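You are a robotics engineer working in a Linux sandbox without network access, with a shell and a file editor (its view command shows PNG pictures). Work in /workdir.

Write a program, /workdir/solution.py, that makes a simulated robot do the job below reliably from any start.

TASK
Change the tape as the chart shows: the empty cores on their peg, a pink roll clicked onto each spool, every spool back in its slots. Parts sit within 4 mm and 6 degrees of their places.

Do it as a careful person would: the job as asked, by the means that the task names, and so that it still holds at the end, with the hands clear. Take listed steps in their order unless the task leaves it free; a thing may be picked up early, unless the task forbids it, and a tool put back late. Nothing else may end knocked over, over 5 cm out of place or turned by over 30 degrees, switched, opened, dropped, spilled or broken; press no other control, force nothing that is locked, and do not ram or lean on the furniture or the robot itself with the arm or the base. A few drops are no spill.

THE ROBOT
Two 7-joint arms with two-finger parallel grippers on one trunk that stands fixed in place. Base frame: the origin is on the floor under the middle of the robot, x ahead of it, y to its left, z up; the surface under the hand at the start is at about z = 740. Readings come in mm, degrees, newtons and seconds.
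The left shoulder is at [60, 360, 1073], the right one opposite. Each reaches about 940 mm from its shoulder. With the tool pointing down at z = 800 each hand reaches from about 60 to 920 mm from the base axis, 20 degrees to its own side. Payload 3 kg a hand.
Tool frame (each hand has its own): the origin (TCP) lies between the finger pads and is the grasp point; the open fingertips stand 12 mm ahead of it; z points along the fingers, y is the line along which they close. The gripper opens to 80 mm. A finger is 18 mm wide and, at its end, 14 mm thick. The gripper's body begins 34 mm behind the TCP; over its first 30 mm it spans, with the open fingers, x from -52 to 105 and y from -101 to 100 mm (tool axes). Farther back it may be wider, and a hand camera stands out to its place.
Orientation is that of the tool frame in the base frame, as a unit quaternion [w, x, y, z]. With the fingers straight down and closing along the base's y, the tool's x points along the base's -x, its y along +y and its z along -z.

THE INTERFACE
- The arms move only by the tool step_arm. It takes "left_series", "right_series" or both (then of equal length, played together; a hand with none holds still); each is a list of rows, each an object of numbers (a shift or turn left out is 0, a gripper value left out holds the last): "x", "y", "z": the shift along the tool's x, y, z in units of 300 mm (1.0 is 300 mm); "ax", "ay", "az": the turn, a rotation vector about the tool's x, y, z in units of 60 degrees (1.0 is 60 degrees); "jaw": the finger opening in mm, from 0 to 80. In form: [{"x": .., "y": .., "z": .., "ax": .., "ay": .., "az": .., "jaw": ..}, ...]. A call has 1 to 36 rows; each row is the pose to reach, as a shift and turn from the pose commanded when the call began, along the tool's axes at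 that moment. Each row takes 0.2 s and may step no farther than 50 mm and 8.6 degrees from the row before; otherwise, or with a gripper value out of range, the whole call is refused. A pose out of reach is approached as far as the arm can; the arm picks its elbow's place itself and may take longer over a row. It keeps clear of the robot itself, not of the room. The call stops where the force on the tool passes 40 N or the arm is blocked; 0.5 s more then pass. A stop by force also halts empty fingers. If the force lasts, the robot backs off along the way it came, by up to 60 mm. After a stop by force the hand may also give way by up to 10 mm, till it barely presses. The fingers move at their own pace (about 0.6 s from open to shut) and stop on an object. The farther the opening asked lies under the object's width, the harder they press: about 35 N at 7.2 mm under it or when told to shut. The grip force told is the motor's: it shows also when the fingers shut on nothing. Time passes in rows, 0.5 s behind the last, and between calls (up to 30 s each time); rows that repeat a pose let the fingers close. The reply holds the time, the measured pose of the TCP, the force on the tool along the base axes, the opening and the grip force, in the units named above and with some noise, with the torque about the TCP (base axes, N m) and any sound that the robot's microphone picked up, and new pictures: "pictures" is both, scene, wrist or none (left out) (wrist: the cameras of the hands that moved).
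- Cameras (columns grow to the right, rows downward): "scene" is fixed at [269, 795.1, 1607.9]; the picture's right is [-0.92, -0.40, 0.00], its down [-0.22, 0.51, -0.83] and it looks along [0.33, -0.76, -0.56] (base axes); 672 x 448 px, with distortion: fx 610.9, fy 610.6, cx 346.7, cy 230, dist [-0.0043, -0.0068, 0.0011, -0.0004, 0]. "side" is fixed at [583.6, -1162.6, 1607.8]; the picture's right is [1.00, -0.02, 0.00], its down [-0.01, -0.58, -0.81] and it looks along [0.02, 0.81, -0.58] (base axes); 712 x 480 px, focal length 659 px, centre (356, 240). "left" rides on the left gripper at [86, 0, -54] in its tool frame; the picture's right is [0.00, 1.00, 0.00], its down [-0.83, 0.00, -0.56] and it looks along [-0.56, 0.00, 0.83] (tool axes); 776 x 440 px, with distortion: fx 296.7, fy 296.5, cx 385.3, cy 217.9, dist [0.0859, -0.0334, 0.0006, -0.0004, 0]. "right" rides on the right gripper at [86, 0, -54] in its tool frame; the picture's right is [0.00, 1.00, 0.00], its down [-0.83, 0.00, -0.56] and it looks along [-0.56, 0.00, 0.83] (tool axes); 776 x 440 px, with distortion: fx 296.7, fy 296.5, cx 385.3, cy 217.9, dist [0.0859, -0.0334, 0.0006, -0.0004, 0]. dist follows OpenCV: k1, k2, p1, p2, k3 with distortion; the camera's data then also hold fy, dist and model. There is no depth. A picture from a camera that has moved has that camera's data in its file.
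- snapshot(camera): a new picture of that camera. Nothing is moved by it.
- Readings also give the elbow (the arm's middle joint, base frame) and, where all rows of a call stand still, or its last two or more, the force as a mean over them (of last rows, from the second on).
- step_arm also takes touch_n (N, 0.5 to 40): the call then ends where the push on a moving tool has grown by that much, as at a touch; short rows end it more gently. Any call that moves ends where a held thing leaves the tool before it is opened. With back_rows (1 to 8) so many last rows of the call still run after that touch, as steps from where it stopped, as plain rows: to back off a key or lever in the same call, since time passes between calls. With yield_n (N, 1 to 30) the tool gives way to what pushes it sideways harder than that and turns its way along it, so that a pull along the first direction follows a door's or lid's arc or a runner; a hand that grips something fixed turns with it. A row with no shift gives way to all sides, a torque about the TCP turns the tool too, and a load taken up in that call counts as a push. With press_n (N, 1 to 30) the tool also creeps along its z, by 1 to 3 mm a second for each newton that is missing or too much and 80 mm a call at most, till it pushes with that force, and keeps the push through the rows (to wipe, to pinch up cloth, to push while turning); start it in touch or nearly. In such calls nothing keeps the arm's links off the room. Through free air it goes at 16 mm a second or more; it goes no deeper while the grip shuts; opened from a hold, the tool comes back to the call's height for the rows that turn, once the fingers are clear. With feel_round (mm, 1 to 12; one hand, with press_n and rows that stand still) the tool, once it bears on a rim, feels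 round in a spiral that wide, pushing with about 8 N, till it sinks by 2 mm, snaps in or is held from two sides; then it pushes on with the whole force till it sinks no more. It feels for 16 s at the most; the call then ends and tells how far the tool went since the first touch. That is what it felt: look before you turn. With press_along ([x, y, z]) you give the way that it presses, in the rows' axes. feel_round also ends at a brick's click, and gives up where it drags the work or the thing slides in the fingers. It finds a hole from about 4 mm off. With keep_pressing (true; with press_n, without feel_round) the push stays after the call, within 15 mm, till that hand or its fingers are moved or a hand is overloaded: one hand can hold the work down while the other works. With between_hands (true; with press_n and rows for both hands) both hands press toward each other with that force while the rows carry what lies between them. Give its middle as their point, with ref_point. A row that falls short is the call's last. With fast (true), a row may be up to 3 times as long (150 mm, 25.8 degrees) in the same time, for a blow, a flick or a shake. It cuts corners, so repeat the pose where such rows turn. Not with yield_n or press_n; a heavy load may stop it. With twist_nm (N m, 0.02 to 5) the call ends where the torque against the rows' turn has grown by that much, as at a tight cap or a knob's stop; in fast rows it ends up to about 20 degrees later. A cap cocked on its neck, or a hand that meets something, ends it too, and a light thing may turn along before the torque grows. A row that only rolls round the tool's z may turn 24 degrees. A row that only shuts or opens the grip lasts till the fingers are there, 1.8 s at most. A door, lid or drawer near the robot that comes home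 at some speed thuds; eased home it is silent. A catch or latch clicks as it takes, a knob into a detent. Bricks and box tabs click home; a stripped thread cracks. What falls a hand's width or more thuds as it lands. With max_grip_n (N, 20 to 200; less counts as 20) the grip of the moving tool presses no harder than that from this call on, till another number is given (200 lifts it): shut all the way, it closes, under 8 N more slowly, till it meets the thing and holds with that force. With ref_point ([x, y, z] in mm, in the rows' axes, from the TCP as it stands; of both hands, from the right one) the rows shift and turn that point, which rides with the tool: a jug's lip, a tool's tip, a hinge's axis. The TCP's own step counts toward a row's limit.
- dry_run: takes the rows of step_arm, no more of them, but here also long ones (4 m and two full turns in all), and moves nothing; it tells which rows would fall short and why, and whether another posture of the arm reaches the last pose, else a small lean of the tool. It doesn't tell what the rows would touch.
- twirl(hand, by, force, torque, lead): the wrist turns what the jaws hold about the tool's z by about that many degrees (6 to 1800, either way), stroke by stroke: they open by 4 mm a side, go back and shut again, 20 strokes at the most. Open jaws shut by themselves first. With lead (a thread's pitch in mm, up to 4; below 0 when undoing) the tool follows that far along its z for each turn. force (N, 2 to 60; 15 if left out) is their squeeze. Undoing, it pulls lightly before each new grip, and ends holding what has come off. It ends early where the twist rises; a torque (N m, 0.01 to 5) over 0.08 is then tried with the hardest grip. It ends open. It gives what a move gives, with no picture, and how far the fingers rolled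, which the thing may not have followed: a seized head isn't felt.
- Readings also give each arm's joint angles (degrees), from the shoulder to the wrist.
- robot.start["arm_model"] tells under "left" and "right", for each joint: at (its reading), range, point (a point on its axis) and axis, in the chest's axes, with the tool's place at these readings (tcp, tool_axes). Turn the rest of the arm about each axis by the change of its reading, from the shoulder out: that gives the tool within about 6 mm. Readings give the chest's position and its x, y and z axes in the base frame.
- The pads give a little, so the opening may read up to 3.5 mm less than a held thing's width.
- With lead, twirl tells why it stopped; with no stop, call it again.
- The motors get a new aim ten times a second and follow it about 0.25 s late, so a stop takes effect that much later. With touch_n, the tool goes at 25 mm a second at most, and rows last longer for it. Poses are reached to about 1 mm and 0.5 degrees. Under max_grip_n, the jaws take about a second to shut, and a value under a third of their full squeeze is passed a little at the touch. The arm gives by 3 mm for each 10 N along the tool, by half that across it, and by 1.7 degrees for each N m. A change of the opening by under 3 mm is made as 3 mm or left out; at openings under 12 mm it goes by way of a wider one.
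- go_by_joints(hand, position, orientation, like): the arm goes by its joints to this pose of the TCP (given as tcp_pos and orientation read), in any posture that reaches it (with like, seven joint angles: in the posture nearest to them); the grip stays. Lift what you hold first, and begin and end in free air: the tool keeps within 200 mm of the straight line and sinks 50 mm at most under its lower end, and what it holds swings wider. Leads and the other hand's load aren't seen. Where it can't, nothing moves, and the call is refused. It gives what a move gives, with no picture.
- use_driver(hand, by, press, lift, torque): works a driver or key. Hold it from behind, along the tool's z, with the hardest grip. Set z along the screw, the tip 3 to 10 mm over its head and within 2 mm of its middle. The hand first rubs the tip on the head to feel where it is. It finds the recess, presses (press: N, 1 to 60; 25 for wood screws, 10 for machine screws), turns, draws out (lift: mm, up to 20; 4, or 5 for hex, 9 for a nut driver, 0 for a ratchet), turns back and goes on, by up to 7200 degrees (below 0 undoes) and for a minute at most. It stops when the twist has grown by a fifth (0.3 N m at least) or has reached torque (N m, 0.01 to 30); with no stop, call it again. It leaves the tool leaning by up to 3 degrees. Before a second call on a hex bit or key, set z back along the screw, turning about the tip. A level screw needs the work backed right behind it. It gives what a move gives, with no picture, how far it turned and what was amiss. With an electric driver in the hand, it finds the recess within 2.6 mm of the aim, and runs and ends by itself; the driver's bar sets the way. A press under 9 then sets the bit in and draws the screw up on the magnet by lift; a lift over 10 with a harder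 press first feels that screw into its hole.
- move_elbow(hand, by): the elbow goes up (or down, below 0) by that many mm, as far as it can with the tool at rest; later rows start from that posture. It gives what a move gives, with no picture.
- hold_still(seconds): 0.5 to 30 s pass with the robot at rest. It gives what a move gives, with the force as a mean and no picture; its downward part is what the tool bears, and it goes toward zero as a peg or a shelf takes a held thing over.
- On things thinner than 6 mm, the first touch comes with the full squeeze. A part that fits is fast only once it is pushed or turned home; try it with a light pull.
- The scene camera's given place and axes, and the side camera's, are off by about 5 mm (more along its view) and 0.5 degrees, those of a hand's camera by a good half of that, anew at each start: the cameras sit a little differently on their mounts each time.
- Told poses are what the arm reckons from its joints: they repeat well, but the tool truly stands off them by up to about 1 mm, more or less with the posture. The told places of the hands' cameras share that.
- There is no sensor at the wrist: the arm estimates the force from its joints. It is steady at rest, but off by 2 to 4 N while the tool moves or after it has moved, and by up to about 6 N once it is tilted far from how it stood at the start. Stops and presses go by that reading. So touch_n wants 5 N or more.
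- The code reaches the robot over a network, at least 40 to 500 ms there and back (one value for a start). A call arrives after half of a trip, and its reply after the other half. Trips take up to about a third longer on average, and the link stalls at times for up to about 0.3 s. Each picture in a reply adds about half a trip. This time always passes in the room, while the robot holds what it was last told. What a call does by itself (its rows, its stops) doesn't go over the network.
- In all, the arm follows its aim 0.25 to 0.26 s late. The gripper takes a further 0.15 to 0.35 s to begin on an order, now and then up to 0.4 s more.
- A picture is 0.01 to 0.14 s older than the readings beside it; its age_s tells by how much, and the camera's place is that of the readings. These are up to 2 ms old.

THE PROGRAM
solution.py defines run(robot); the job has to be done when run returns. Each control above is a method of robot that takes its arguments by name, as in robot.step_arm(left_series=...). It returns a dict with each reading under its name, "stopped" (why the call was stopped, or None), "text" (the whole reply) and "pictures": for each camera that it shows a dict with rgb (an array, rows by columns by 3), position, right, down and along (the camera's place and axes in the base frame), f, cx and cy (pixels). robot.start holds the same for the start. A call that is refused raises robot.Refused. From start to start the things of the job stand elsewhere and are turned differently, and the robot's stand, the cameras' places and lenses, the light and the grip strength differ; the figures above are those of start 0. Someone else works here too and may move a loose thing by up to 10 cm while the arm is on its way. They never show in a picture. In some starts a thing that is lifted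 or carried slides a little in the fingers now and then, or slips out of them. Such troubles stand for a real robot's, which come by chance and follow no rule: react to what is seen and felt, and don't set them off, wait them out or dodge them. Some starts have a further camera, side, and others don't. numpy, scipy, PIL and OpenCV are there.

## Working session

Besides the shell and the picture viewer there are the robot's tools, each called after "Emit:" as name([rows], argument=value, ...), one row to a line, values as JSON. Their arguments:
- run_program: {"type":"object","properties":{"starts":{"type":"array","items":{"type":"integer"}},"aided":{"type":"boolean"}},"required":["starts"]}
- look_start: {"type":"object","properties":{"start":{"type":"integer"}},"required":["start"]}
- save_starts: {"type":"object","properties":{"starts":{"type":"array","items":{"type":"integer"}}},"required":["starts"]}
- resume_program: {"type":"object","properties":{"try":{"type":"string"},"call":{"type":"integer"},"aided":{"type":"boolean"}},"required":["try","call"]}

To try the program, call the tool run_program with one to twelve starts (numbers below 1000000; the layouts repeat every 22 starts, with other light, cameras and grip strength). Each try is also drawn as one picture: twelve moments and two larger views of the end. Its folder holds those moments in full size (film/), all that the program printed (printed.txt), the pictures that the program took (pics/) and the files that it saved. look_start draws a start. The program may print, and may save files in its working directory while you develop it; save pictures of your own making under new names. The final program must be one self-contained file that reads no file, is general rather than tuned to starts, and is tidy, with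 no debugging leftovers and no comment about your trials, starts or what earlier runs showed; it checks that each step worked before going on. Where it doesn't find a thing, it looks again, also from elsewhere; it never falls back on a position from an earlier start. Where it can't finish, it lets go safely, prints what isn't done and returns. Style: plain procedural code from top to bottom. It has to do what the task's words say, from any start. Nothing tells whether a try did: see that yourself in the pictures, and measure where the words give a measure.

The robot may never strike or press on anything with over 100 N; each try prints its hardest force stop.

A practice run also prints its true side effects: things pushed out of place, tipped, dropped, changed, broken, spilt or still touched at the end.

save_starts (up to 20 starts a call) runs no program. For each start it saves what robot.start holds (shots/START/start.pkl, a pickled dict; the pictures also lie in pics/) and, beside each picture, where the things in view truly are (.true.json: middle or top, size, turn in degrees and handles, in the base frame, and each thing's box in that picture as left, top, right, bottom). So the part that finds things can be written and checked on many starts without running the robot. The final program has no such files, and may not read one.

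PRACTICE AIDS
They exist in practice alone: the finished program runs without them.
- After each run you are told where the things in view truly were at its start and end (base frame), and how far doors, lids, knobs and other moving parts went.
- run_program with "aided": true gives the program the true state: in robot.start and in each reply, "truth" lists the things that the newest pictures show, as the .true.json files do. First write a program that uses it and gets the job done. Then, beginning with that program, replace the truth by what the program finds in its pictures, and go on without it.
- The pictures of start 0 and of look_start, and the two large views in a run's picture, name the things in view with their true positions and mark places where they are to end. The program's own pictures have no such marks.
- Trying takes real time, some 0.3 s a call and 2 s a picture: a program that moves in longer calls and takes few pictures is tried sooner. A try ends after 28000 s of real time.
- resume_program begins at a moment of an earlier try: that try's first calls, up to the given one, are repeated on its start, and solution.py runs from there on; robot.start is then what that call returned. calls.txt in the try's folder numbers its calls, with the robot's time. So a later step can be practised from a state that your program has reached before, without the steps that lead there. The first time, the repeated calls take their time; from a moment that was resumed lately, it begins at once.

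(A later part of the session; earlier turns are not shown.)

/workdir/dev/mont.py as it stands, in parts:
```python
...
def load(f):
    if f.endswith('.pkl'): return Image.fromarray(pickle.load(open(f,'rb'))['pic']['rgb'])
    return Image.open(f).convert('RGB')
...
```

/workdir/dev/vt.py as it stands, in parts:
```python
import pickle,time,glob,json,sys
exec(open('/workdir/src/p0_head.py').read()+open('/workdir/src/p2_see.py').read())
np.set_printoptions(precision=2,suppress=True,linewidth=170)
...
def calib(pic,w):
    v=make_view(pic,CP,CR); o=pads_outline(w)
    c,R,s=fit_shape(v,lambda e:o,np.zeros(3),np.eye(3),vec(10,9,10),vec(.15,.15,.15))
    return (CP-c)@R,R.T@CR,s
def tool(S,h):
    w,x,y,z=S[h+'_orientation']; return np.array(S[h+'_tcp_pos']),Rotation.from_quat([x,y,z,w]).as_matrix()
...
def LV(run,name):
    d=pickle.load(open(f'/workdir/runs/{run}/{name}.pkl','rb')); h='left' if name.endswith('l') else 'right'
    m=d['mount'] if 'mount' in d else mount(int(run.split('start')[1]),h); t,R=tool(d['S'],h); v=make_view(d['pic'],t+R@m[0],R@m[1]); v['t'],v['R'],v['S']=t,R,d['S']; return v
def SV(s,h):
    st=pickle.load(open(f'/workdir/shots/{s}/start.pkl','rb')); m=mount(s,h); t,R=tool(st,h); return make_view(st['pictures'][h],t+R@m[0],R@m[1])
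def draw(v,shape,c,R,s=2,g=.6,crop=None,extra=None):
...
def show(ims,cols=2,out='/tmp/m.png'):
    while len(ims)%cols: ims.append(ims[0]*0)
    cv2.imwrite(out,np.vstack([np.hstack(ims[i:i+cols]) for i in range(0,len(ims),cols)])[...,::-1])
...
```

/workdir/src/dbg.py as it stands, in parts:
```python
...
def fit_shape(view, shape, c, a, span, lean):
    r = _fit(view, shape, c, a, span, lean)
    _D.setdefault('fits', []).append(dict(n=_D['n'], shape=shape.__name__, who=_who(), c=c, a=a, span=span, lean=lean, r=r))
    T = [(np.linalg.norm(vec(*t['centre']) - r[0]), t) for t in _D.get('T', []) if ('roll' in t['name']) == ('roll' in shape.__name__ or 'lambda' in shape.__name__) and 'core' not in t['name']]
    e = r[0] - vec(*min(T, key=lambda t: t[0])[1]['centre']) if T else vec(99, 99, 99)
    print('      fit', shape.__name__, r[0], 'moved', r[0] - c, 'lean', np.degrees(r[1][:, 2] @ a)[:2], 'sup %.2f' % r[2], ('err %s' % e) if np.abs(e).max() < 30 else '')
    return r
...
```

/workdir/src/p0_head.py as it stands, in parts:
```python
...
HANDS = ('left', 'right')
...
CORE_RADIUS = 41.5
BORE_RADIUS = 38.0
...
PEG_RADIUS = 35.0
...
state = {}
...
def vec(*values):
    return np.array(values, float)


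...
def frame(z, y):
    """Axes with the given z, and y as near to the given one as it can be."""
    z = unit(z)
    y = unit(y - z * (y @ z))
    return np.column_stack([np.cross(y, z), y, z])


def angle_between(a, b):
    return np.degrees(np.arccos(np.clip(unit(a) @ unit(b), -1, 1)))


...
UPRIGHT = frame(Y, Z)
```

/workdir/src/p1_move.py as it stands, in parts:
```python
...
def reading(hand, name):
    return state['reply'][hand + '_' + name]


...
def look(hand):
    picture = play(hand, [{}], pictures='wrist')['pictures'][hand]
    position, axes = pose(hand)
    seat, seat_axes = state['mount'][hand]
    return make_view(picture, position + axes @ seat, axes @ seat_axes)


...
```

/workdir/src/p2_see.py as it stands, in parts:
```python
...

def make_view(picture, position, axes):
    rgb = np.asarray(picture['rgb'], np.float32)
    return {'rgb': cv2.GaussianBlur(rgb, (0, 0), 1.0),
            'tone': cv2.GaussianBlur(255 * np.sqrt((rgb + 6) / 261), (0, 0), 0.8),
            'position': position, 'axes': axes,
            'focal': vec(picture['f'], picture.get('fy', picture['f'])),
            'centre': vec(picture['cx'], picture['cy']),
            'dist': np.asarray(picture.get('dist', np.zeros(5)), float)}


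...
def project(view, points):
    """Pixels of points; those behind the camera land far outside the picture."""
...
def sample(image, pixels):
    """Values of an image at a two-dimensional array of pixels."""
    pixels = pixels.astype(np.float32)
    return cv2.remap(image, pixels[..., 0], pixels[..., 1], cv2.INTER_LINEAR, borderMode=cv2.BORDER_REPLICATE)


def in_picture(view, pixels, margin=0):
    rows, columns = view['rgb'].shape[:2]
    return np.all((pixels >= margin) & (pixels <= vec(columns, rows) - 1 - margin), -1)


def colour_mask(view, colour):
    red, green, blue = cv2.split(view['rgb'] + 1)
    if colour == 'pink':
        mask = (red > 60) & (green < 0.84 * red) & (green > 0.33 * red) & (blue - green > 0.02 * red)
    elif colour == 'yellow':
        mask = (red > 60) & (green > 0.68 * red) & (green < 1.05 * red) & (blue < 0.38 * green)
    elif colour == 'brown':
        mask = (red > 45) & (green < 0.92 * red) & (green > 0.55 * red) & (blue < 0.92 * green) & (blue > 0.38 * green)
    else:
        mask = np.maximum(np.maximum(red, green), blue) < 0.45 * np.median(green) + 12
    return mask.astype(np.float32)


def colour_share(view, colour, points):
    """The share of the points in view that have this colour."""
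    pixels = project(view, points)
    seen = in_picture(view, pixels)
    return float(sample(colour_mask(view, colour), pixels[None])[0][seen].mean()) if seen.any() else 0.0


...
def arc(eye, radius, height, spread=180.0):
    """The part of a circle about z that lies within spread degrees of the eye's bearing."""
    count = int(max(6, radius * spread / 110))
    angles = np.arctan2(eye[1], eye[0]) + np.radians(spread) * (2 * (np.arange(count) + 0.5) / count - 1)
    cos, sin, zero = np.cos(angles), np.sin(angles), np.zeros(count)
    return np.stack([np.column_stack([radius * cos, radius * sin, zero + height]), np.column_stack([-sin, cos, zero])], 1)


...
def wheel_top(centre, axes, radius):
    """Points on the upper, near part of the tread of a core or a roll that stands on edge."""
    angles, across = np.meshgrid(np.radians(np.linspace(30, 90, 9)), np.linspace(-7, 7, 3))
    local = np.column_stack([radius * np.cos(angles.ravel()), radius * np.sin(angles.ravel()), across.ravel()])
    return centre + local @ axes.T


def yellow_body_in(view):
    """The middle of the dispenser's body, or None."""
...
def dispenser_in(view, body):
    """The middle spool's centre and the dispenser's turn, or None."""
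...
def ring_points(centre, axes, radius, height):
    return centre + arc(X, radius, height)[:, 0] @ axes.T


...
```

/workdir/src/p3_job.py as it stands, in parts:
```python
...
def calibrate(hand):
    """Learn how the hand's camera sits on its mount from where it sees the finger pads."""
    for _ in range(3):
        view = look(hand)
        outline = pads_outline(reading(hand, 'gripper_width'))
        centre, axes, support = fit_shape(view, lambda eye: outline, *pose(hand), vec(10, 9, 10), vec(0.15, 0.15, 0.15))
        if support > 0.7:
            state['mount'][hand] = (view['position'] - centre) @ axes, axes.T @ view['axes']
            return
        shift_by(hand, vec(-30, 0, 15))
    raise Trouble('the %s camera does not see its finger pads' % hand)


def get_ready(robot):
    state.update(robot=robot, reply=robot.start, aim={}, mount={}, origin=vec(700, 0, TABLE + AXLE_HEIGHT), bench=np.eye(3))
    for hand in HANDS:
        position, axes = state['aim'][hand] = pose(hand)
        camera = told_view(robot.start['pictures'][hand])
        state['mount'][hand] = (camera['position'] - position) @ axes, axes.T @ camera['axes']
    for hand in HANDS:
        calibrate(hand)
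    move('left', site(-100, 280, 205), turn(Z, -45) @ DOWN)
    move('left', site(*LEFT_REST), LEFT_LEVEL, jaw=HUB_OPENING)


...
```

View /tmp/m.png

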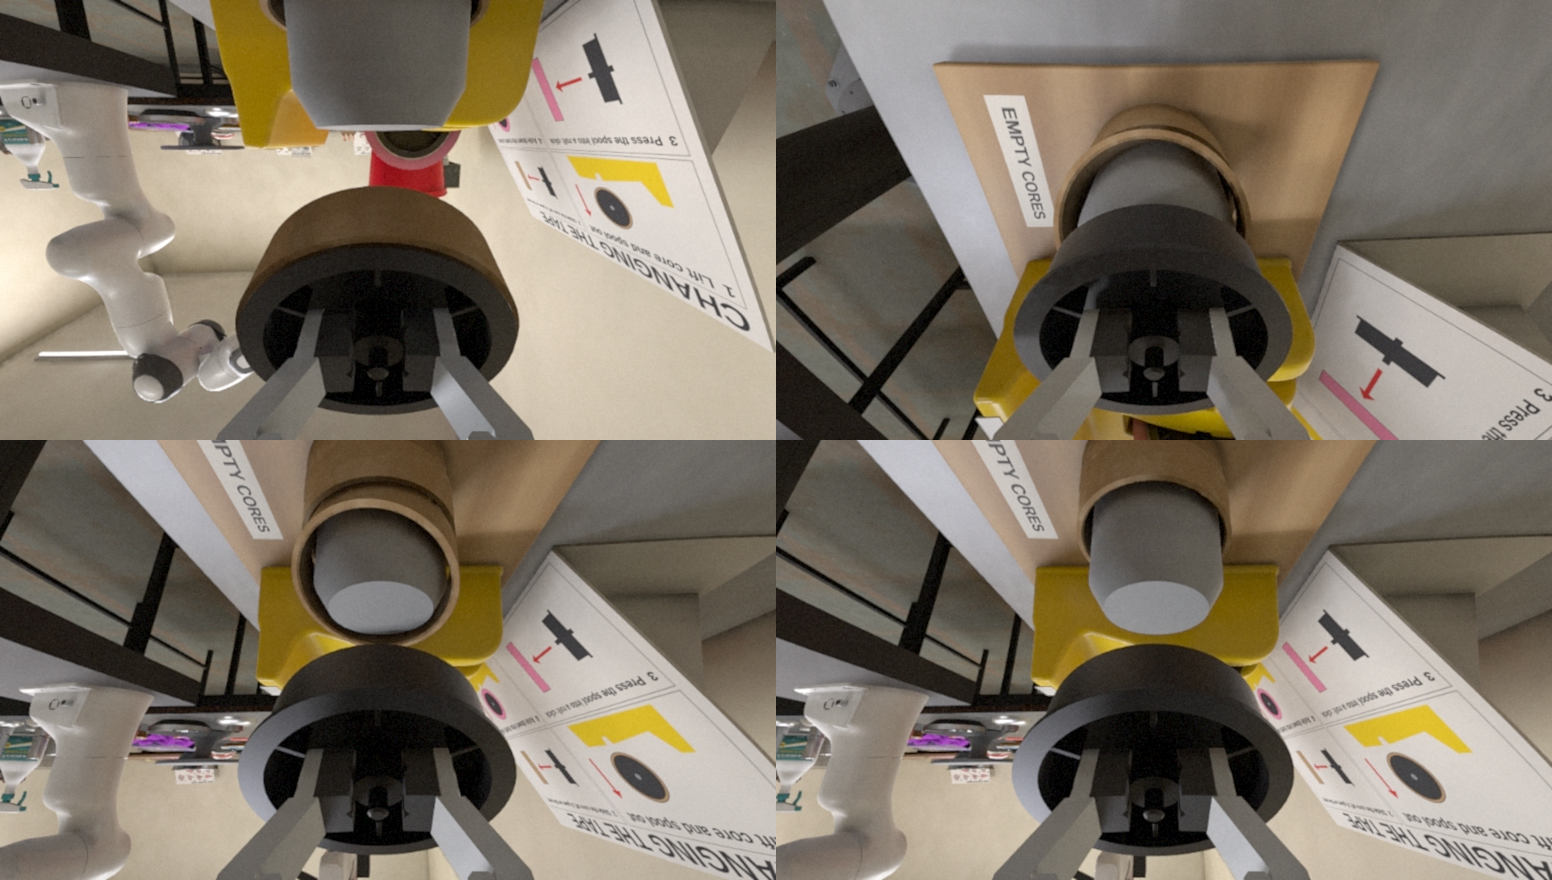

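```bash
cd /workdir; cat > dev/t4.py <<'E'
from vt import *
import re
def stack_top_shape(eye):
    return np.concatenate([arc(eye, CORE_RADIUS, 0, 105), arc(eye, BORE_RADIUS, 0, 95)])
ims=[]
for d in sorted(glob.glob('/workdir/runs/01[234]_*')):
    run=d.split('/')[-1]; L=open(d+'/printed.txt').read().split('\n'); k=0
    for i,l in enumerate(L):
        if 'fit peg_shape' in l: top=np.array([float(x) for x in re.search(r'\[(.*?)\]',l)[1].split()])
        if 'cores_on_peg' in l:
            k+=1; name=re.search(r'look (v\d+_l)',L[i-2])[1]; v=LV(run,name)
            g=top+vec(0,0,-88+24*k)
            c,a,s=fit_shape(v,stack_top_shape,g,np.eye(3),vec(3,3,1.5),vec(2,2,0))
            print(run,k,top,c-g,'lean %.1f sup %.2f'%(angle_between(a[:,2],Z),s))
            if s<.6 or run=='014_start8': ims.append(draw(v,stack_top_shape,c,a,s=2,crop=400))
show(ims[:12],4)
E
cd dev; python3 t4.py
```

```text
012_start1 1 [676.  196.1 843.3] [-0.94 -5.98 -2.82] lean 3.7 sup 0.59
012_start1 2 [676.1 196.  843. ] [ 2.26 -3.85 -0.16] lean 1.0 sup 0.54
012_start1 3 [675.9 196.1 843. ] [-1.65 -3.09  0.16] lean 0.1 sup 0.72
013_start2 1 [675.7 196.6 841.6] [-0.21 -6.56 -1.15] lean 4.9 sup 0.62
013_start2 2 [675.9 196.4 841.4] [-0.11 -6.75 -1.19] lean 2.4 sup 0.65
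013_start2 3 [675.8 196.6 841.6] [ 2.65 -0.24  0.21] lean 1.0 sup 0.82
013_start4 1 [675.4 195.7 842.3] [-0.02 -4.07 -2.59] lean 2.8 sup 0.40
013_start5 1 [675.9 195.6 842.3] [ 1.68 -2.48 -1.69] lean 4.6 sup 0.52
013_start5 2 [675.9 195.7 842.4] [ 0.71 -7.83 -3.47] lean 2.5 sup 0.65
013_start5 3 [675.5 195.4 842.4] [ 1.7  -0.51 -0.47] lean 1.3 sup 0.70
013_start6 1 [675.8 195.9 842.4] [-2.24 -3.58  0.28] lean 3.1 sup 0.61
013_start6 2 [675.9 195.8 842.4] [-1.33 -6.85 -2.29] lean 1.4 sup 0.56
013_start7 1 [676.  195.5 843.1] [ 1.53 -3.64 -1.64] lean 2.4 sup 0.45
013_start8 1 [676.1 196.2 842.4] [-0.57 -7.   -3.11] lean 3.9 sup 0.56
013_start8 2 [676.3 195.6 842.7] [ 2.33 -2.82 -0.34] lean 1.1 sup 0.51
013_start8 3 [676.  195.9 842.3] [ 2.68 -2.03  0.1 ] lean 0.1 sup 0.69
014_start10 1 [675.9 195.3 842.4] [ 1.67 -3.62 -0.58] lean 1.7 sup 0.45
014_start10 2 [675.7 195.5 842.5] [ 2.02 -2.34 -0.48] lean 3.4 sup 0.42
014_start10 3 [676.  195.4 842.4] [ 0.82 -5.49 -2.79] lean 0.9 sup 0.61
014_start4 1 [675.4 195.6 842.4] [ 1.6  -4.09 -2.23] lean 4.3 sup 0.52
014_start4 2 [675.3 195.4 842.4] [ 2.55 -3.12  0.44] lean 1.5 sup 0.48
014_start4 3 [675.4 195.7 842.3] [ 0.65 -5.15 -2.83] lean 1.8 sup 0.54
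014_start6 1 [675.5 195.7 842.3] [ 1.2  -5.32 -1.61] lean 2.1 sup 0.62
014_start6 2 [676.  195.8 842.5] [-0.17 -8.79 -2.28] lean 3.5 sup 0.61
014_start6 3 [675.8 195.7 842.4] [ 1.88 -4.55 -1.51] lean 2.4 sup 0.49
014_start7 1 [676.1 195.6 842.6] [ 1.4  -5.31 -1.26] lean 4.5 sup 0.59
014_start7 2 [676.1 195.8 843. ] [ 2.22 -3.47  0.03] lean 0.9 sup 0.56
014_start8 1 [676.3 196.  842.5] [-2.42 -4.07  0.3 ] lean 1.6 sup 0.54
014_start8 2 [676.1 196.  842.2] [-1.45 -4.85 -2.2 ] lean 2.7 sup 0.48
014_start8 3 [675.7 196.  842.5] [-0.32 -0.25 -1.05] lean 2.4 sup 0.44
014_start9 1 [676.2 147.  841.8] [-0.65 -5.99 -1.12] lean 1.0 sup 0.48
014_start9 2 [676.  146.9 841.6] [ 0.21 -6.02 -0.72] lean 3.2 sup 0.62
014_start9 3 [676.4 146.6 841.9] [-1.74 -2.69  0.44] lean 0.5 sup 0.72
```

View /tmp/m.png

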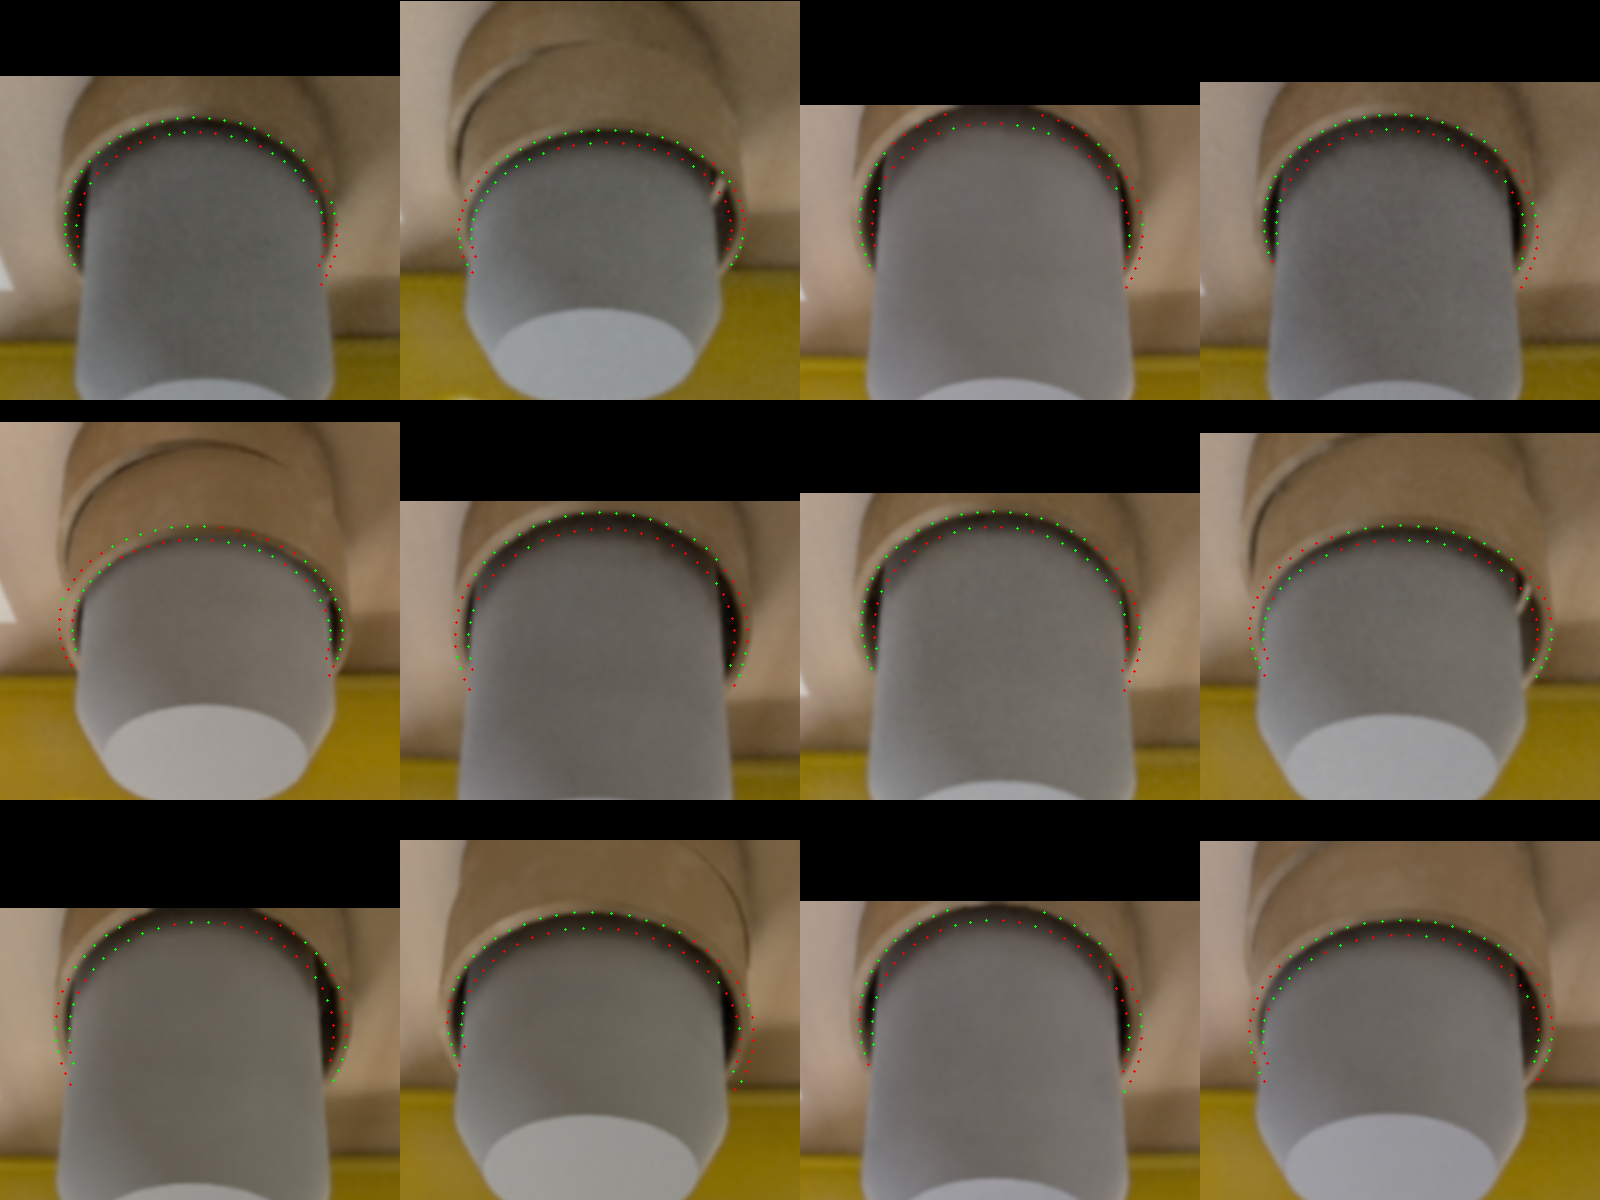

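```bash
cd /workdir; cat > dev/t4.py <<'E'
from vt import *
import re
ims=[]
for d in sorted(glob.glob('/workdir/runs/01[234]_*')):
    run=d.split('/')[-1]; L=open(d+'/printed.txt').read().split('\n'); k=0; out=[]
    for i,l in enumerate(L):
        if 'fit peg_shape' in l: top=np.array([float(x) for x in re.search(r'\[(.*?)\]',l)[1].split()])
        if 'cores_on_peg' in l:
            k+=1; name=re.search(r'look (v\d+_l)',L[i-2])[1]; v=LV(run,name)
            eye=v['position']-top
            P=np.concatenate([top+arc(eye,r,h)[:,0] for r,h in ((33,0),(33,4))])
            base=-88
            lv=[colour_share(v,'brown',top+arc(eye,PEG_RADIUS,base+24*l+9,40)[:,0]) for l in range(3)]
            out.append('%.2f %s'%(colour_share(v,'brown',P),np.array(lv)))
            if k==3 and len(ims)<6: ims.append(draw(v,peg_shape,top,np.eye(3),s=2,crop=400,extra=P))
    print(run,out)
show(ims[:12],3)
E
cd dev; python3 t4.py
```

```text
012_start1 ['0.07 [1. 0. 0.]', '0.03 [1. 1. 0.]', '0.06 [1. 1. 1.]']
013_start2 ['0.04 [1. 0. 0.]', '0.03 [1. 1. 0.]', '0.07 [1. 1. 1.]']
013_start4 ['0.05 [1.   0.33 0.  ]']
013_start5 ['0.05 [1. 0. 0.]', '0.03 [1. 1. 0.]', '0.09 [1. 1. 1.]']
013_start6 ['0.26 [1. 1. 1.]', '0.26 [1. 1. 1.]']
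013_start7 ['0.14 [1.   0.67 0.64]']
013_start8 ['0.05 [1.   0.74 0.15]', '0.03 [1. 1. 0.]', '0.10 [1. 1. 1.]']
014_start10 ['0.08 [1.   0.97 0.68]', '0.06 [1.   1.   0.83]', '0.13 [1. 1. 1.]']
014_start4 ['0.04 [1.   0.25 0.  ]', '0.04 [1. 1. 0.]', '0.08 [1. 1. 1.]']
014_start6 ['0.26 [1. 1. 1.]', '0.25 [1. 1. 1.]', '0.30 [1. 1. 1.]']
014_start7 ['0.13 [1.   0.77 0.59]', '0.14 [1.   1.   0.47]']
014_start8 ['0.03 [1.   0.71 0.41]', '0.05 [1.   1.   0.59]', '0.39 [1.   1.   0.57]']
014_start9 ['0.05 [1.   0.14 0.05]', '0.06 [1.   1.   0.03]', '0.09 [1. 1. 1.]']
```

View /tmp/m.png

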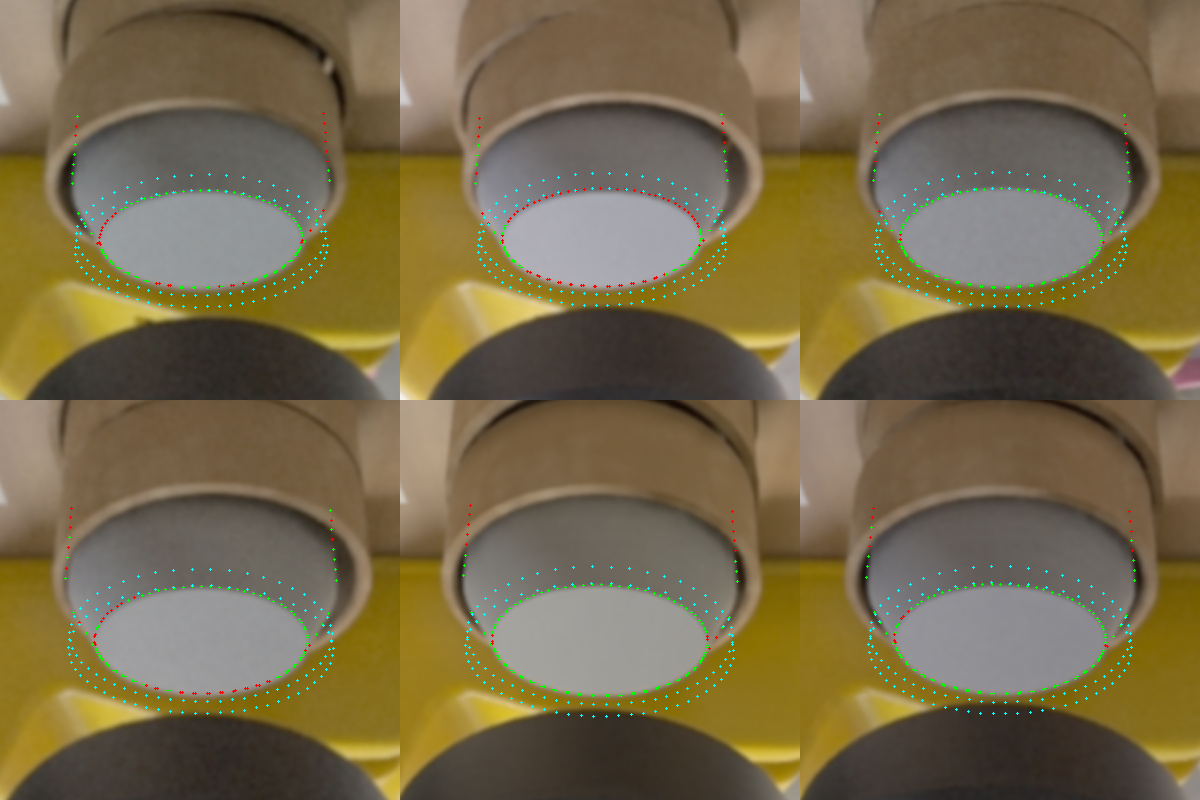

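```bash
cd /workdir; cat > dev/t5.py <<'E'
from vt import *
ims=[]
def med(v,P):
    px=project(v,P); ok=in_picture(v,px)
    return np.median(sample(v['rgb'],px[None])[0][ok],0) if ok.mean()>.8 else np.full(3,np.nan)
for s in range(24):
    T=json.load(open(f'/workdir/shots/{s}/pics/000_right.true.json')); T=T if isinstance(T,list) else T['things']
    st=pickle.load(open(f'/workdir/shots/{s}/start.pkl','rb'))
    for h in HANDS:
        v=SV(s,h); t,R=tool(st,h)
        F=np.array([[9,sg*(40+y),z] for sg in (1,-1) for y in (14,16,18) for z in (-10,-13,-16)])
        f=med(v,t+F@R.T)
        y0=-50 if s%22 in(9,16) else 0
        core=med(v,wheel_top(vec(708,y0,825),UPRIGHT,41.5)); peg=med(v,ring_points(vec(676,195.6+y0,842),np.eye(3),15,0)); yel=med(v,np.array([[x,y0+39,836.] for x in (690,700,710,720,730)]))
        rs=[vec(*q['centre']) for q in T if 'roll' in q['name']]
        pk=med(v,ring_points(rs[0],np.eye(3),47,12))
        tb=med(v,np.array([[x,y0-140,740.] for x in range(560,800,20)]))
        r=lambda c:'%.2f %.2f'%(c[1]/c[0],c[2]/c[0])
        print(s,h[0],'fing',f.round(),r(f),'| table',r(tb),'| core',r(core),'/f',r(core/f),'| peg',r(peg),'/f',r(peg/f),'| yel',r(yel),'| pink',r(pk),'/f',r(pk/f))
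        if s<2: ims.append(draw(v,peg_shape,vec(676,195.6,842),np.eye(3),s=1,extra=t+F@R.T))
show(ims,2)
E
cd dev; python3 t5.py 2>/dev/null
```

```text
0 l fing [123. 118. 110.] 0.96 0.89 | table 0.78 0.12 | core 0.72 0.43 /f 0.76 0.48 | peg 0.97 0.91 /f 1.01 1.02 | yel 0.79 0.15 | pink 0.54 0.66 /f 0.57 0.74
0 r fing [166. 166. 163.] 1.00 0.98 | table 0.94 0.84 | core 0.75 0.46 /f 0.75 0.47 | peg nan nan /f nan nan | yel 0.76 0.42 | pink 0.54 0.68 /f 0.55 0.70
1 l fing [120. 122. 118.] 1.01 0.98 | table 0.87 0.15 | core 0.77 0.50 /f 0.76 0.51 | peg 1.04 1.06 /f 1.03 1.08 | yel 0.83 0.10 | pink nan nan /f nan nan
1 r fing [149. 149. 145.] 1.00 0.98 | table 0.93 0.85 | core 0.75 0.48 /f 0.75 0.49 | peg nan nan /f nan nan | yel 0.79 0.44 | pink 0.54 0.68 /f 0.54 0.70
2 l fing [118. 116. 120.] 0.98 1.02 | table 0.79 0.13 | core 0.74 0.50 /f 0.75 0.49 | peg 1.01 1.09 /f 1.02 1.07 | yel 0.79 0.21 | pink 0.58 0.75 /f 0.59 0.73
2 r fing [178. 175. 182.] 0.99 1.02 | table 0.93 0.94 | core 0.74 0.51 /f 0.75 0.50 | peg nan nan /f nan nan | yel 0.78 0.09 | pink 0.58 0.77 /f 0.59 0.75
3 l fing [123. 122. 116.] 0.99 0.94 | table 0.80 0.10 | core 0.76 0.46 /f 0.76 0.49 | peg 1.01 0.98 /f 1.02 1.04 | yel 0.81 0.19 | pink 0.57 0.69 /f 0.58 0.74
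3 r fing [148. 142. 135.] 0.96 0.91 | table 0.90 0.80 | core 0.72 0.43 /f 0.75 0.47 | peg 0.96 0.91 /f 1.01 1.00 | yel 0.76 0.05 | pink 0.53 0.64 /f 0.55 0.70
4 l fing [130. 126. 127.] 0.97 0.98 | table 0.70 0.18 | core 0.76 0.52 /f 0.78 0.53 | peg 0.99 1.04 /f 1.02 1.06 | yel 0.81 0.06 | pink nan nan /f nan nan
4 r fing [190. 182. 178.] 0.96 0.94 | table 0.84 0.71 | core nan nan /f nan nan | peg nan nan /f nan nan | yel nan nan | pink 0.52 0.65 /f 0.54 0.69
5 l fing [121. 118. 117.] 0.98 0.96 | table 0.85 0.24 | core 0.73 0.48 /f 0.75 0.50 | peg 1.01 1.06 /f 1.03 1.10 | yel 0.78 0.17 | pink 0.55 0.72 /f 0.56 0.75
5 r fing [167. 172. 183.] 1.03 1.09 | table 1.00 1.00 | core 0.78 0.53 /f 0.76 0.48 | peg 1.06 1.15 /f 1.03 1.05 | yel 0.82 0.16 | pink 0.60 0.78 /f 0.58 0.72
6 l fing [141. 130. 117.] 0.93 0.83 | table 0.77 0.14 | core 0.73 0.44 /f 0.79 0.53 | peg 0.95 0.91 /f 1.03 1.09 | yel 0.78 0.10 | pink 0.56 0.66 /f 0.60 0.79
6 r fing [215. 204. 197.] 0.95 0.92 | table 0.87 0.74 | core 0.74 0.46 /f 0.78 0.50 | peg nan nan /f nan nan | yel 0.74 0.46 | pink 0.63 0.73 /f 0.66 0.80
7 l fing [143. 138. 132.] 0.97 0.93 | table 0.81 0.13 | core 0.75 0.49 /f 0.78 0.53 | peg 0.99 0.99 /f 1.02 1.07 | yel 0.80 0.10 | pink nan nan /f nan nan
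7 r fing [148. 141. 138.] 0.95 0.93 | table 0.87 0.75 | core 0.73 0.46 /f 0.77 0.50 | peg nan nan /f nan nan | yel 0.72 0.45 | pink 0.51 0.62 /f 0.53 0.67
8 l fing [133. 127. 122.] 0.95 0.92 | table 0.76 0.17 | core 0.74 0.48 /f 0.77 0.53 | peg 1.00 1.02 /f 1.05 1.11 | yel 0.79 0.09 | pink 0.56 0.69 /f 0.59 0.75
8 r fing [158. 155. 152.] 0.98 0.96 | table 0.93 0.86 | core 0.76 0.50 /f 0.77 0.52 | peg nan nan /f nan nan | yel 0.75 0.18 | pink 0.54 0.68 /f 0.55 0.70
9 l fing [127. 125. 122.] 0.98 0.95 | table 0.78 0.07 | core 0.72 0.44 /f 0.73 0.46 | peg 1.00 1.00 /f 1.02 1.05 | yel 0.79 0.20 | pink 0.57 0.71 /f 0.58 0.74
9 r fing [172. 179. 189.] 1.04 1.10 | table 0.97 0.92 | core 0.76 0.48 /f 0.73 0.44 | peg nan nan /f nan nan | yel 0.76 0.48 | pink 0.56 0.74 /f 0.54 0.68
10 l fing [142. 135. 123.] 0.95 0.87 | table 0.77 0.10 | core 0.74 0.45 /f 0.78 0.52 | peg 0.98 0.93 /f 1.03 1.07 | yel 0.79 0.07 | pink nan nan /f nan nan
10 r fing [154. 153. 148.] 0.99 0.96 | table 0.93 0.83 | core 0.76 0.48 /f 0.77 0.50 | peg nan nan /f nan nan | yel 0.76 0.42 | pink 0.54 0.66 /f 0.55 0.68
11 l fing [124. 122. 121.] 0.99 0.98 | table 0.77 0.14 | core 0.76 0.52 /f 0.77 0.53 | peg 1.03 1.07 /f 1.04 1.10 | yel 0.81 0.08 | pink nan nan /f nan nan
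11 r fing [141. 139. 141.] 0.99 1.00 | table 0.93 0.90 | core 0.77 0.53 /f 0.78 0.52 | peg 1.01 1.06 /f 1.02 1.05 | yel 0.77 0.14 | pink 0.55 0.70 /f 0.55 0.70
12 l fing [137. 133. 124.] 0.98 0.91 | table 0.81 0.15 | core 0.77 0.48 /f 0.79 0.53 | peg 1.01 0.99 /f 1.04 1.09 | yel 0.81 0.14 | pink 0.57 0.66 /f 0.58 0.73
12 r fing [175. 167. 156.] 0.96 0.89 | table 0.90 0.79 | core 0.75 0.47 /f 0.78 0.52 | peg nan nan /f nan nan | yel 0.76 0.18 | pink 0.54 0.63 /f 0.57 0.71
13 l fing [132. 131. 128.] 0.99 0.97 | table 0.77 0.14 | core 0.76 0.49 /f 0.77 0.50 | peg 1.02 1.02 /f 1.02 1.06 | yel 0.83 0.10 | pink 0.56 0.69 /f 0.57 0.71
13 r fing [175. 166. 159.] 0.95 0.91 | table 0.89 0.76 | core 0.75 0.47 /f 0.79 0.52 | peg nan nan /f nan nan | yel 0.74 0.46 | pink 0.54 0.64 /f 0.57 0.70
14 l fing [128. 125. 118.] 0.98 0.92 | table 0.72 0.06 | core 0.74 0.46 /f 0.76 0.50 | peg 0.99 0.97 /f 1.02 1.05 | yel 0.80 0.06 | pink 0.51 0.62 /f 0.53 0.67
14 r fing [154. 159. 158.] 1.03 1.03 | table 0.95 0.86 | core 0.79 0.52 /f 0.76 0.50 | peg nan nan /f nan nan | yel 0.78 0.50 | pink 0.55 0.68 /f 0.54 0.66
15 l fing [132. 129. 115.] 0.98 0.87 | table 0.76 0.14 | core 0.74 0.45 /f 0.76 0.52 | peg 1.00 0.96 /f 1.02 1.10 | yel 0.79 0.12 | pink 0.54 0.65 /f 0.56 0.74
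15 r fing [150. 141. 129.] 0.94 0.86 | table 0.90 0.78 | core 0.72 0.44 /f 0.77 0.51 | peg nan nan /f nan nan | yel 0.76 0.08 | pink 0.52 0.63 /f 0.55 0.73
16 l fing [165. 163. 157.] 0.99 0.95 | table nan nan | core nan nan /f nan nan | peg 1.01 0.99 /f 1.02 1.04 | yel nan nan | pink nan nan /f nan nan
16 r fing [163. 160. 157.] 0.98 0.96 | table 0.90 0.82 | core 0.72 0.44 /f 0.73 0.45 | peg 0.98 0.98 /f 1.00 1.01 | yel 0.77 0.04 | pink 0.56 0.67 /f 0.57 0.69
17 l fing [129. 135. 140.] 1.04 1.08 | table 0.83 0.13 | core 0.79 0.55 /f 0.76 0.51 | peg 1.08 1.20 /f 1.04 1.10 | yel 0.84 0.19 | pink 0.59 0.80 /f 0.57 0.74
17 r fing [144. 142. 142.] 0.98 0.99 | table 0.90 0.83 | core 0.73 0.46 /f 0.74 0.47 | peg nan nan /f nan nan | yel 0.73 0.47 | pink 0.52 0.67 /f 0.53 0.68
18 l fing [130. 126. 116.] 0.97 0.89 | table 0.80 0.23 | core 0.74 0.47 /f 0.77 0.53 | peg 1.01 1.03 /f 1.04 1.16 | yel 0.79 0.15 | pink nan nan /f nan nan
18 r fing [141. 139. 138.] 0.98 0.97 | table 0.94 0.87 | core 0.74 0.46 /f 0.75 0.48 | peg 1.01 1.02 /f 1.03 1.05 | yel 0.79 0.12 | pink 0.53 0.68 /f 0.54 0.70
19 l fing [111. 113. 113.] 1.01 1.01 | table 0.78 0.21 | core 0.78 0.52 /f 0.77 0.52 | peg 1.04 1.06 /f 1.03 1.05 | yel 0.84 0.15 | pink nan nan /f nan nan
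19 r fing [168. 166. 166.] 0.99 0.99 | table 0.91 0.84 | core 0.74 0.48 /f 0.75 0.49 | peg nan nan /f nan nan | yel 0.74 0.49 | pink 0.52 0.66 /f 0.53 0.67
20 l fing [152. 150. 144.] 0.98 0.95 | table 0.74 0.08 | core 0.76 0.48 /f 0.77 0.51 | peg 1.03 1.05 /f 1.05 1.11 | yel 0.80 0.12 | pink nan nan /f nan nan
20 r fing [192. 191. 191.] 0.99 1.00 | table 0.92 0.88 | core 0.76 0.50 /f 0.77 0.50 | peg 1.02 1.05 /f 1.02 1.05 | yel 0.80 0.14 | pink 0.62 0.78 /f 0.63 0.78
21 l fing [136. 146. 153.] 1.07 1.12 | table 0.87 0.50 | core 0.84 0.62 /f 0.79 0.55 | peg 1.11 1.24 /f 1.04 1.10 | yel 0.90 0.15 | pink 0.59 0.81 /f 0.55 0.72
21 r fing [152. 156. 163.] 1.03 1.08 | table 0.96 0.94 | core 0.81 0.59 /f 0.79 0.54 | peg nan nan /f nan nan | yel 0.81 0.58 | pink 0.59 0.76 /f 0.57 0.70
22 l fing [118. 113. 108.] 0.96 0.91 | table 0.76 0.12 | core 0.73 0.46 /f 0.76 0.51 | peg 0.99 1.01 /f 1.04 1.10 | yel 0.79 0.11 | pink nan nan /f nan nan
22 r fing [138. 131. 132.] 0.95 0.95 | table 0.93 0.87 | core 0.74 0.48 /f 0.78 0.50 | peg nan nan /f nan nan | yel 0.79 0.10 | pink 0.53 0.69 /f 0.56 0.72
23 l fing [139. 129. 120.] 0.93 0.86 | table 0.79 0.18 | core 0.70 0.43 /f 0.76 0.50 | peg 0.95 0.92 /f 1.02 1.07 | yel 0.77 0.13 | pink 0.53 0.65 /f 0.57 0.75
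23 r fing [174. 163. 159.] 0.94 0.91 | table 0.86 0.74 | core 0.69 0.43 /f 0.74 0.47 | peg nan nan /f nan nan | yel 0.69 0.42 | pink 0.51 0.63 /f 0.55 0.69
```

View /tmp/m.png

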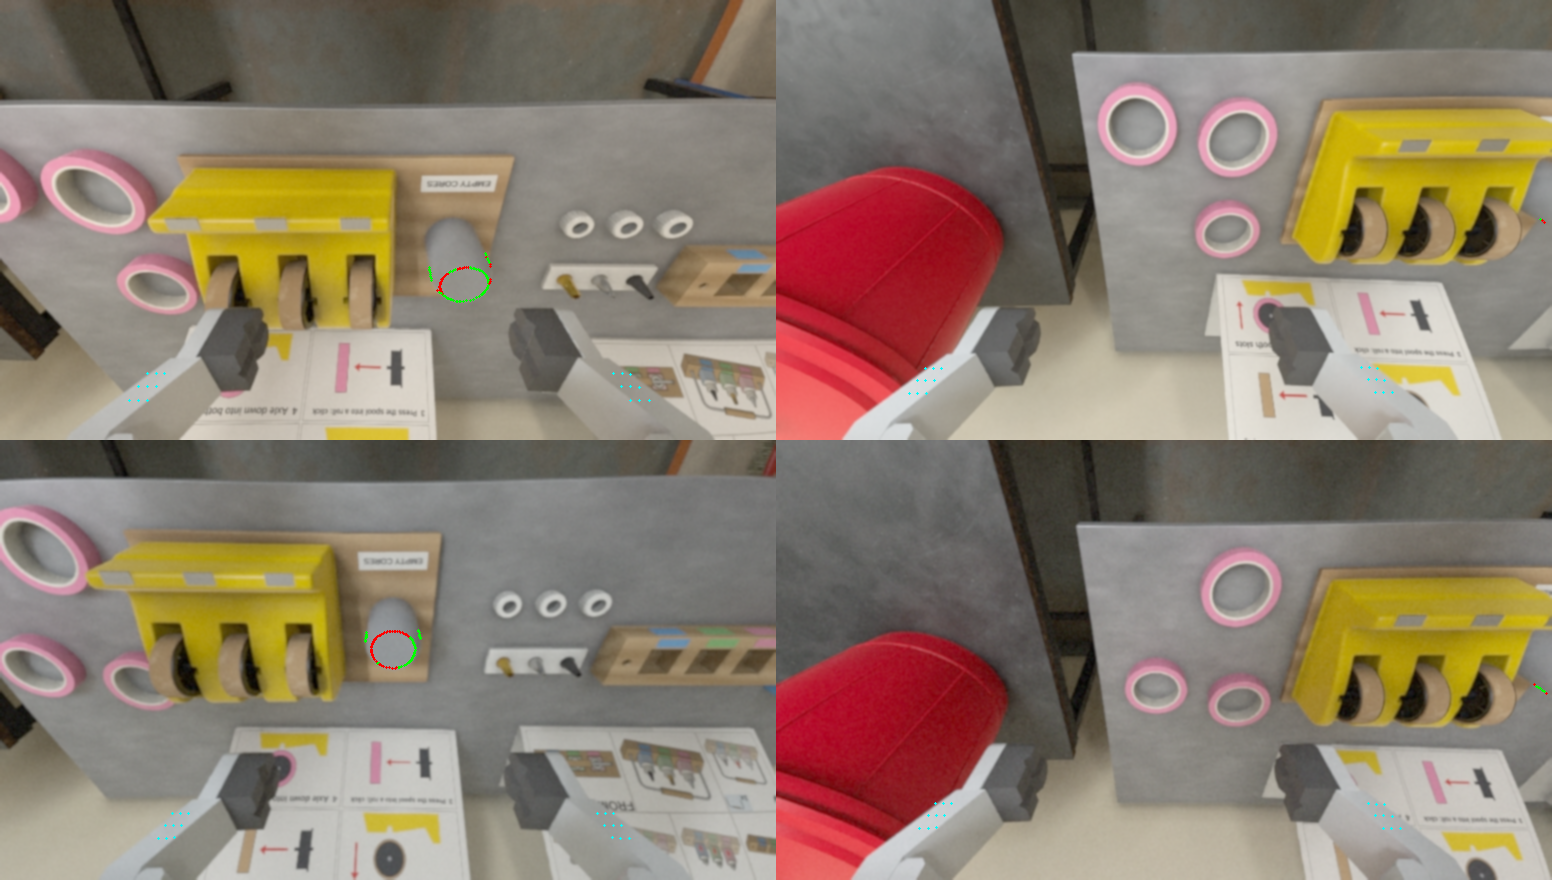

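```bash
cd /workdir; python3 - <<'E'
p='src/p2_see.py'; s=open(p).read()
s=s.replace('''def make_view(picture, position, axes):
    rgb = np.asarray(picture['rgb'], np.float32)
''','''def make_view(picture, position, axes, tint=1.0):
    rgb = (np.asarray(picture['rgb']) / tint).astype(np.float32)
''')
s=s.replace('''        mask = (red > 45) & (green < 0.92 * red) & (green > 0.55 * red) & (blue < 0.92 * green) & (blue > 0.38 * green)''','''        mask = (red > 30) & (green < 0.9 * red) & (green > 0.6 * red) & (blue < 0.7 * red) & (blue > 0.33 * red) & (blue < green)''')
s=s.replace('''def colour_share(''','''def finger_tint(view, position, axes, opening):
    """The colour cast of a hand's camera, from how it shows the grey fingers."""
    points = vec(*[(9, side * (opening / 2 + y), z) for side in (1, -1) for y in (13, 15, 17) for z in (-14, -17, -20)])
    colour = np.median(sample(view['rgb'], project(view, position + points @ axes.T)[None])[0], 0)
    return np.clip(colour / colour.mean(), 0.85, 1.15)


def colour_share(''')
open(p,'w').write(s)
p='src/p1_move.py'; s=open(p).read()
s=s.replace("return make_view(picture, position + axes @ seat, axes @ seat_axes)","return make_view(picture, position + axes @ seat, axes @ seat_axes, state['tint'][hand])")
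open(p,'w').write(s)
p='src/p3_job.py'; s=open(p).read()
s=s.replace('''axes.T @ view['axes']
            return
''','''axes.T @ view['axes']
            state['tint'][hand] = finger_tint(view, centre, axes, reading(hand, 'gripper_width'))
            return
''').replace("aim={}, mount={}, origin","aim={}, mount={}, tint=dict.fromkeys(HANDS, 1.0),\n                 origin")
open(p,'w').write(s)
p='dev/vt.py'; s=open(p).read()
s=s.replace("t,R=tool(d['S'],h); v=make_view(d['pic'],t+R@m[0],R@m[1]);","t,R=tool(d['S'],h); v=make_view(d['pic'],t+R@m[0],R@m[1],tint(run,h));")
s=s.replace("def LV(","""TT={}
def tint(run,h):
    if (run,h) not in TT:
        f=glob.glob(f'/workdir/runs/{run}/v00[12]_{h[0]}.pkl')
        d=pickle.load(open(f[0],'rb')); m=calib(d['pic'],80); TT[run,h]=finger_tint(make_view(d['pic'],m[0],m[1]),np.zeros(3),np.eye(3),80)
    return TT[run,h]
def LV(""")
s=s.replace("t,R=tool(st,h); return make_view(st['pictures'][h],t+R@m[0],R@m[1])","t,R=tool(st,h); v=make_view(st['pictures'][h],t+R@m[0],R@m[1]); return make_view(st['pictures'][h],t+R@m[0],R@m[1],finger_tint(v,t,R,80))")
open(p,'w').write(s)
E
cat > dev/t4.py <<'E'
from vt import *
import re
def drum(v):
    t,R=v['t'],v['R']; centre,axes=t+15*R[:,2],frame(-R[:,2],R[:,1]); eye=(v['position']-centre)@axes
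    return colour_share(v,'brown',centre+np.concatenate([arc(eye,37,h,30)[:,0] for h in (-6,-3,0)])@axes.T)
for d in sorted(glob.glob('/workdir/runs/01[234]_*')):
    run=d.split('/')[-1]; L=open(d+'/printed.txt').read().split('\n'); k=0; out=[]
    for i,l in enumerate(L):
        if 'fit peg_shape' in l:
            top=np.array([float(x) for x in re.search(r'\[(.*?)\]',l)[1].split()]); on=drum(LV(run,re.search(r'look (v\d+_l)',L[i-1])[1]))
        if 'cores_on_peg' in l:
            k+=1; name=re.search(r'look (v\d+_l)',L[i-2])[1]; v=LV(run,name)
            eye=v['position']-top
            P=np.concatenate([top+arc(eye,r,h)[:,0] for r,h in ((33,0),(33,4))])
            lv=[colour_share(v,'brown',top+arc(eye,PEG_RADIUS,-88+24*l+9,40)[:,0]) for l in range(3)]
            out.append('on %.2f off %.2f | %.2f %s'%(on,drum(v),colour_share(v,'brown',P),np.array(lv)))
    print(run,tint(run,'left'),out)
    o=[]
    for i,l in enumerate(L):
        if 'lift_out/look' in l:
            v=LV(run,re.search(r'look (v\d+_r)',l)[1]); c=np.array([float(x) for x in re.search(r'\[(.*?)\]',L[i+1])[1].split()]); c[2]=825
            o.append(round(colour_share(v,'brown',wheel_top(c,UPRIGHT,41.5)),2))
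    v=LV(run,'v004_r'); f=dispenser_in(v,yellow_body_in(v)); print('     ',o,f and f[0])
E
cd dev; python3 t4.py
```

```text
012_start1 [1.   1.01 0.99] ['on 1.00 off 0.00 | 0.06 [0.99 0.   0.  ]', 'on 1.00 off 0.00 | 0.03 [1. 1. 0.]', 'on 1.00 off 0.02 | 0.06 [1. 1. 1.]']
      [1.0, 1.0, 1.0] [707.5   -0.05 825.12]
013_start2 [1.01 0.99 1.01] ['on 1.00 off 0.01 | 0.03 [1. 0. 0.]', 'on 1.00 off 0.15 | 0.02 [1. 1. 0.]', 'on 1.00 off 0.08 | 0.03 [1. 1. 1.]']
      [1.0, 1.0, 1.0] [709.12  -0.41 825.38]
013_start4 [1.03 0.98 0.99] ['on 1.00 off 0.11 | 0.05 [1. 0. 0.]']
      [1.0, 1.0] [707.78  -0.01 826.65]
013_start5 [1.02 0.99 0.99] ['on 1.00 off 0.00 | 0.03 [1. 0. 0.]', 'on 1.00 off 0.08 | 0.03 [1. 1. 0.]', 'on 1.00 off 0.00 | 0.05 [1. 1. 1.]']
      [1.0, 1.0, 1.0] [707.54  -0.55 823.83]
013_start6 [1.09 1.01 0.91] ['on 1.00 off 0.20 | 0.03 [1. 0. 0.]', 'on 1.00 off 0.14 | 0.03 [1. 1. 0.]']
      [1.0, 1.0, 1.0] [708.06   0.4  825.31]
013_start7 [1.04 1.   0.96] ['on 1.00 off 0.00 | 0.07 [1. 0. 0.]']
      [1.0, 1.0] [707.47   0.99 825.08]
013_start8 [1.03 1.   0.96] ['on 1.00 off 0.06 | 0.03 [1. 0. 0.]', 'on 1.00 off 0.00 | 0.03 [1. 1. 0.]', 'on 1.00 off 0.00 | 0.05 [1. 1. 1.]']
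      [1.0, 1.0, 1.0] [708.06   0.21 824.66]
014_start10 [1.06 1.01 0.93] ['on 1.00 off 0.03 | 0.02 [1. 0. 0.]', 'on 1.00 off 0.00 | 0.02 [1. 1. 0.]', 'on 1.00 off 0.14 | 0.07 [1. 1. 1.]']
      [1.0, 1.0, 1.0] [708.66   0.09 825.13]
014_start4 [1.03 0.98 0.99] ['on 1.00 off 0.17 | 0.04 [1. 0. 0.]', 'on 1.00 off 0.17 | 0.04 [1. 1. 0.]', 'on 1.00 off 0.04 | 0.06 [1. 1. 1.]']
      [1.0, 1.0, 1.0] [707.74   0.18 826.59]
014_start6 [1.09 1.01 0.91] ['on 1.00 off 0.22 | 0.03 [1. 0. 0.]', 'on 1.00 off 0.09 | 0.03 [1. 1. 0.]', 'on 1.00 off 0.15 | 0.05 [1. 1. 1.]']
      [1.0, 1.0, 1.0] [708.11   0.48 825.25]
014_start7 [1.04 1.   0.96] ['on 1.00 off 0.00 | 0.06 [1. 0. 0.]', 'on 1.00 off 0.07 | 0.08 [1. 1. 0.]']
      [1.0, 1.0] [707.72   0.7  824.81]
014_start8 [1.03 1.   0.96] ['on 1.00 off 0.01 | 0.02 [1. 0. 0.]', 'on 1.00 off 0.00 | 0.04 [1. 1. 0.]', 'on 1.00 off 0.00 | 0.41 [0.89 1.   0.57]']
      [1.0, 1.0, 1.0] [708.29   0.16 824.6 ]
014_start9 [1.02 1.   0.98] ['on 1.00 off 0.07 | 0.05 [0.91 0.   0.  ]', 'on 1.00 off 0.03 | 0.05 [0.87 1.   0.  ]', 'on 1.00 off 0.01 | 0.08 [1. 1. 1.]']
      [1.0, 1.0, 1.0] [707.94 -50.2  824.53]
```

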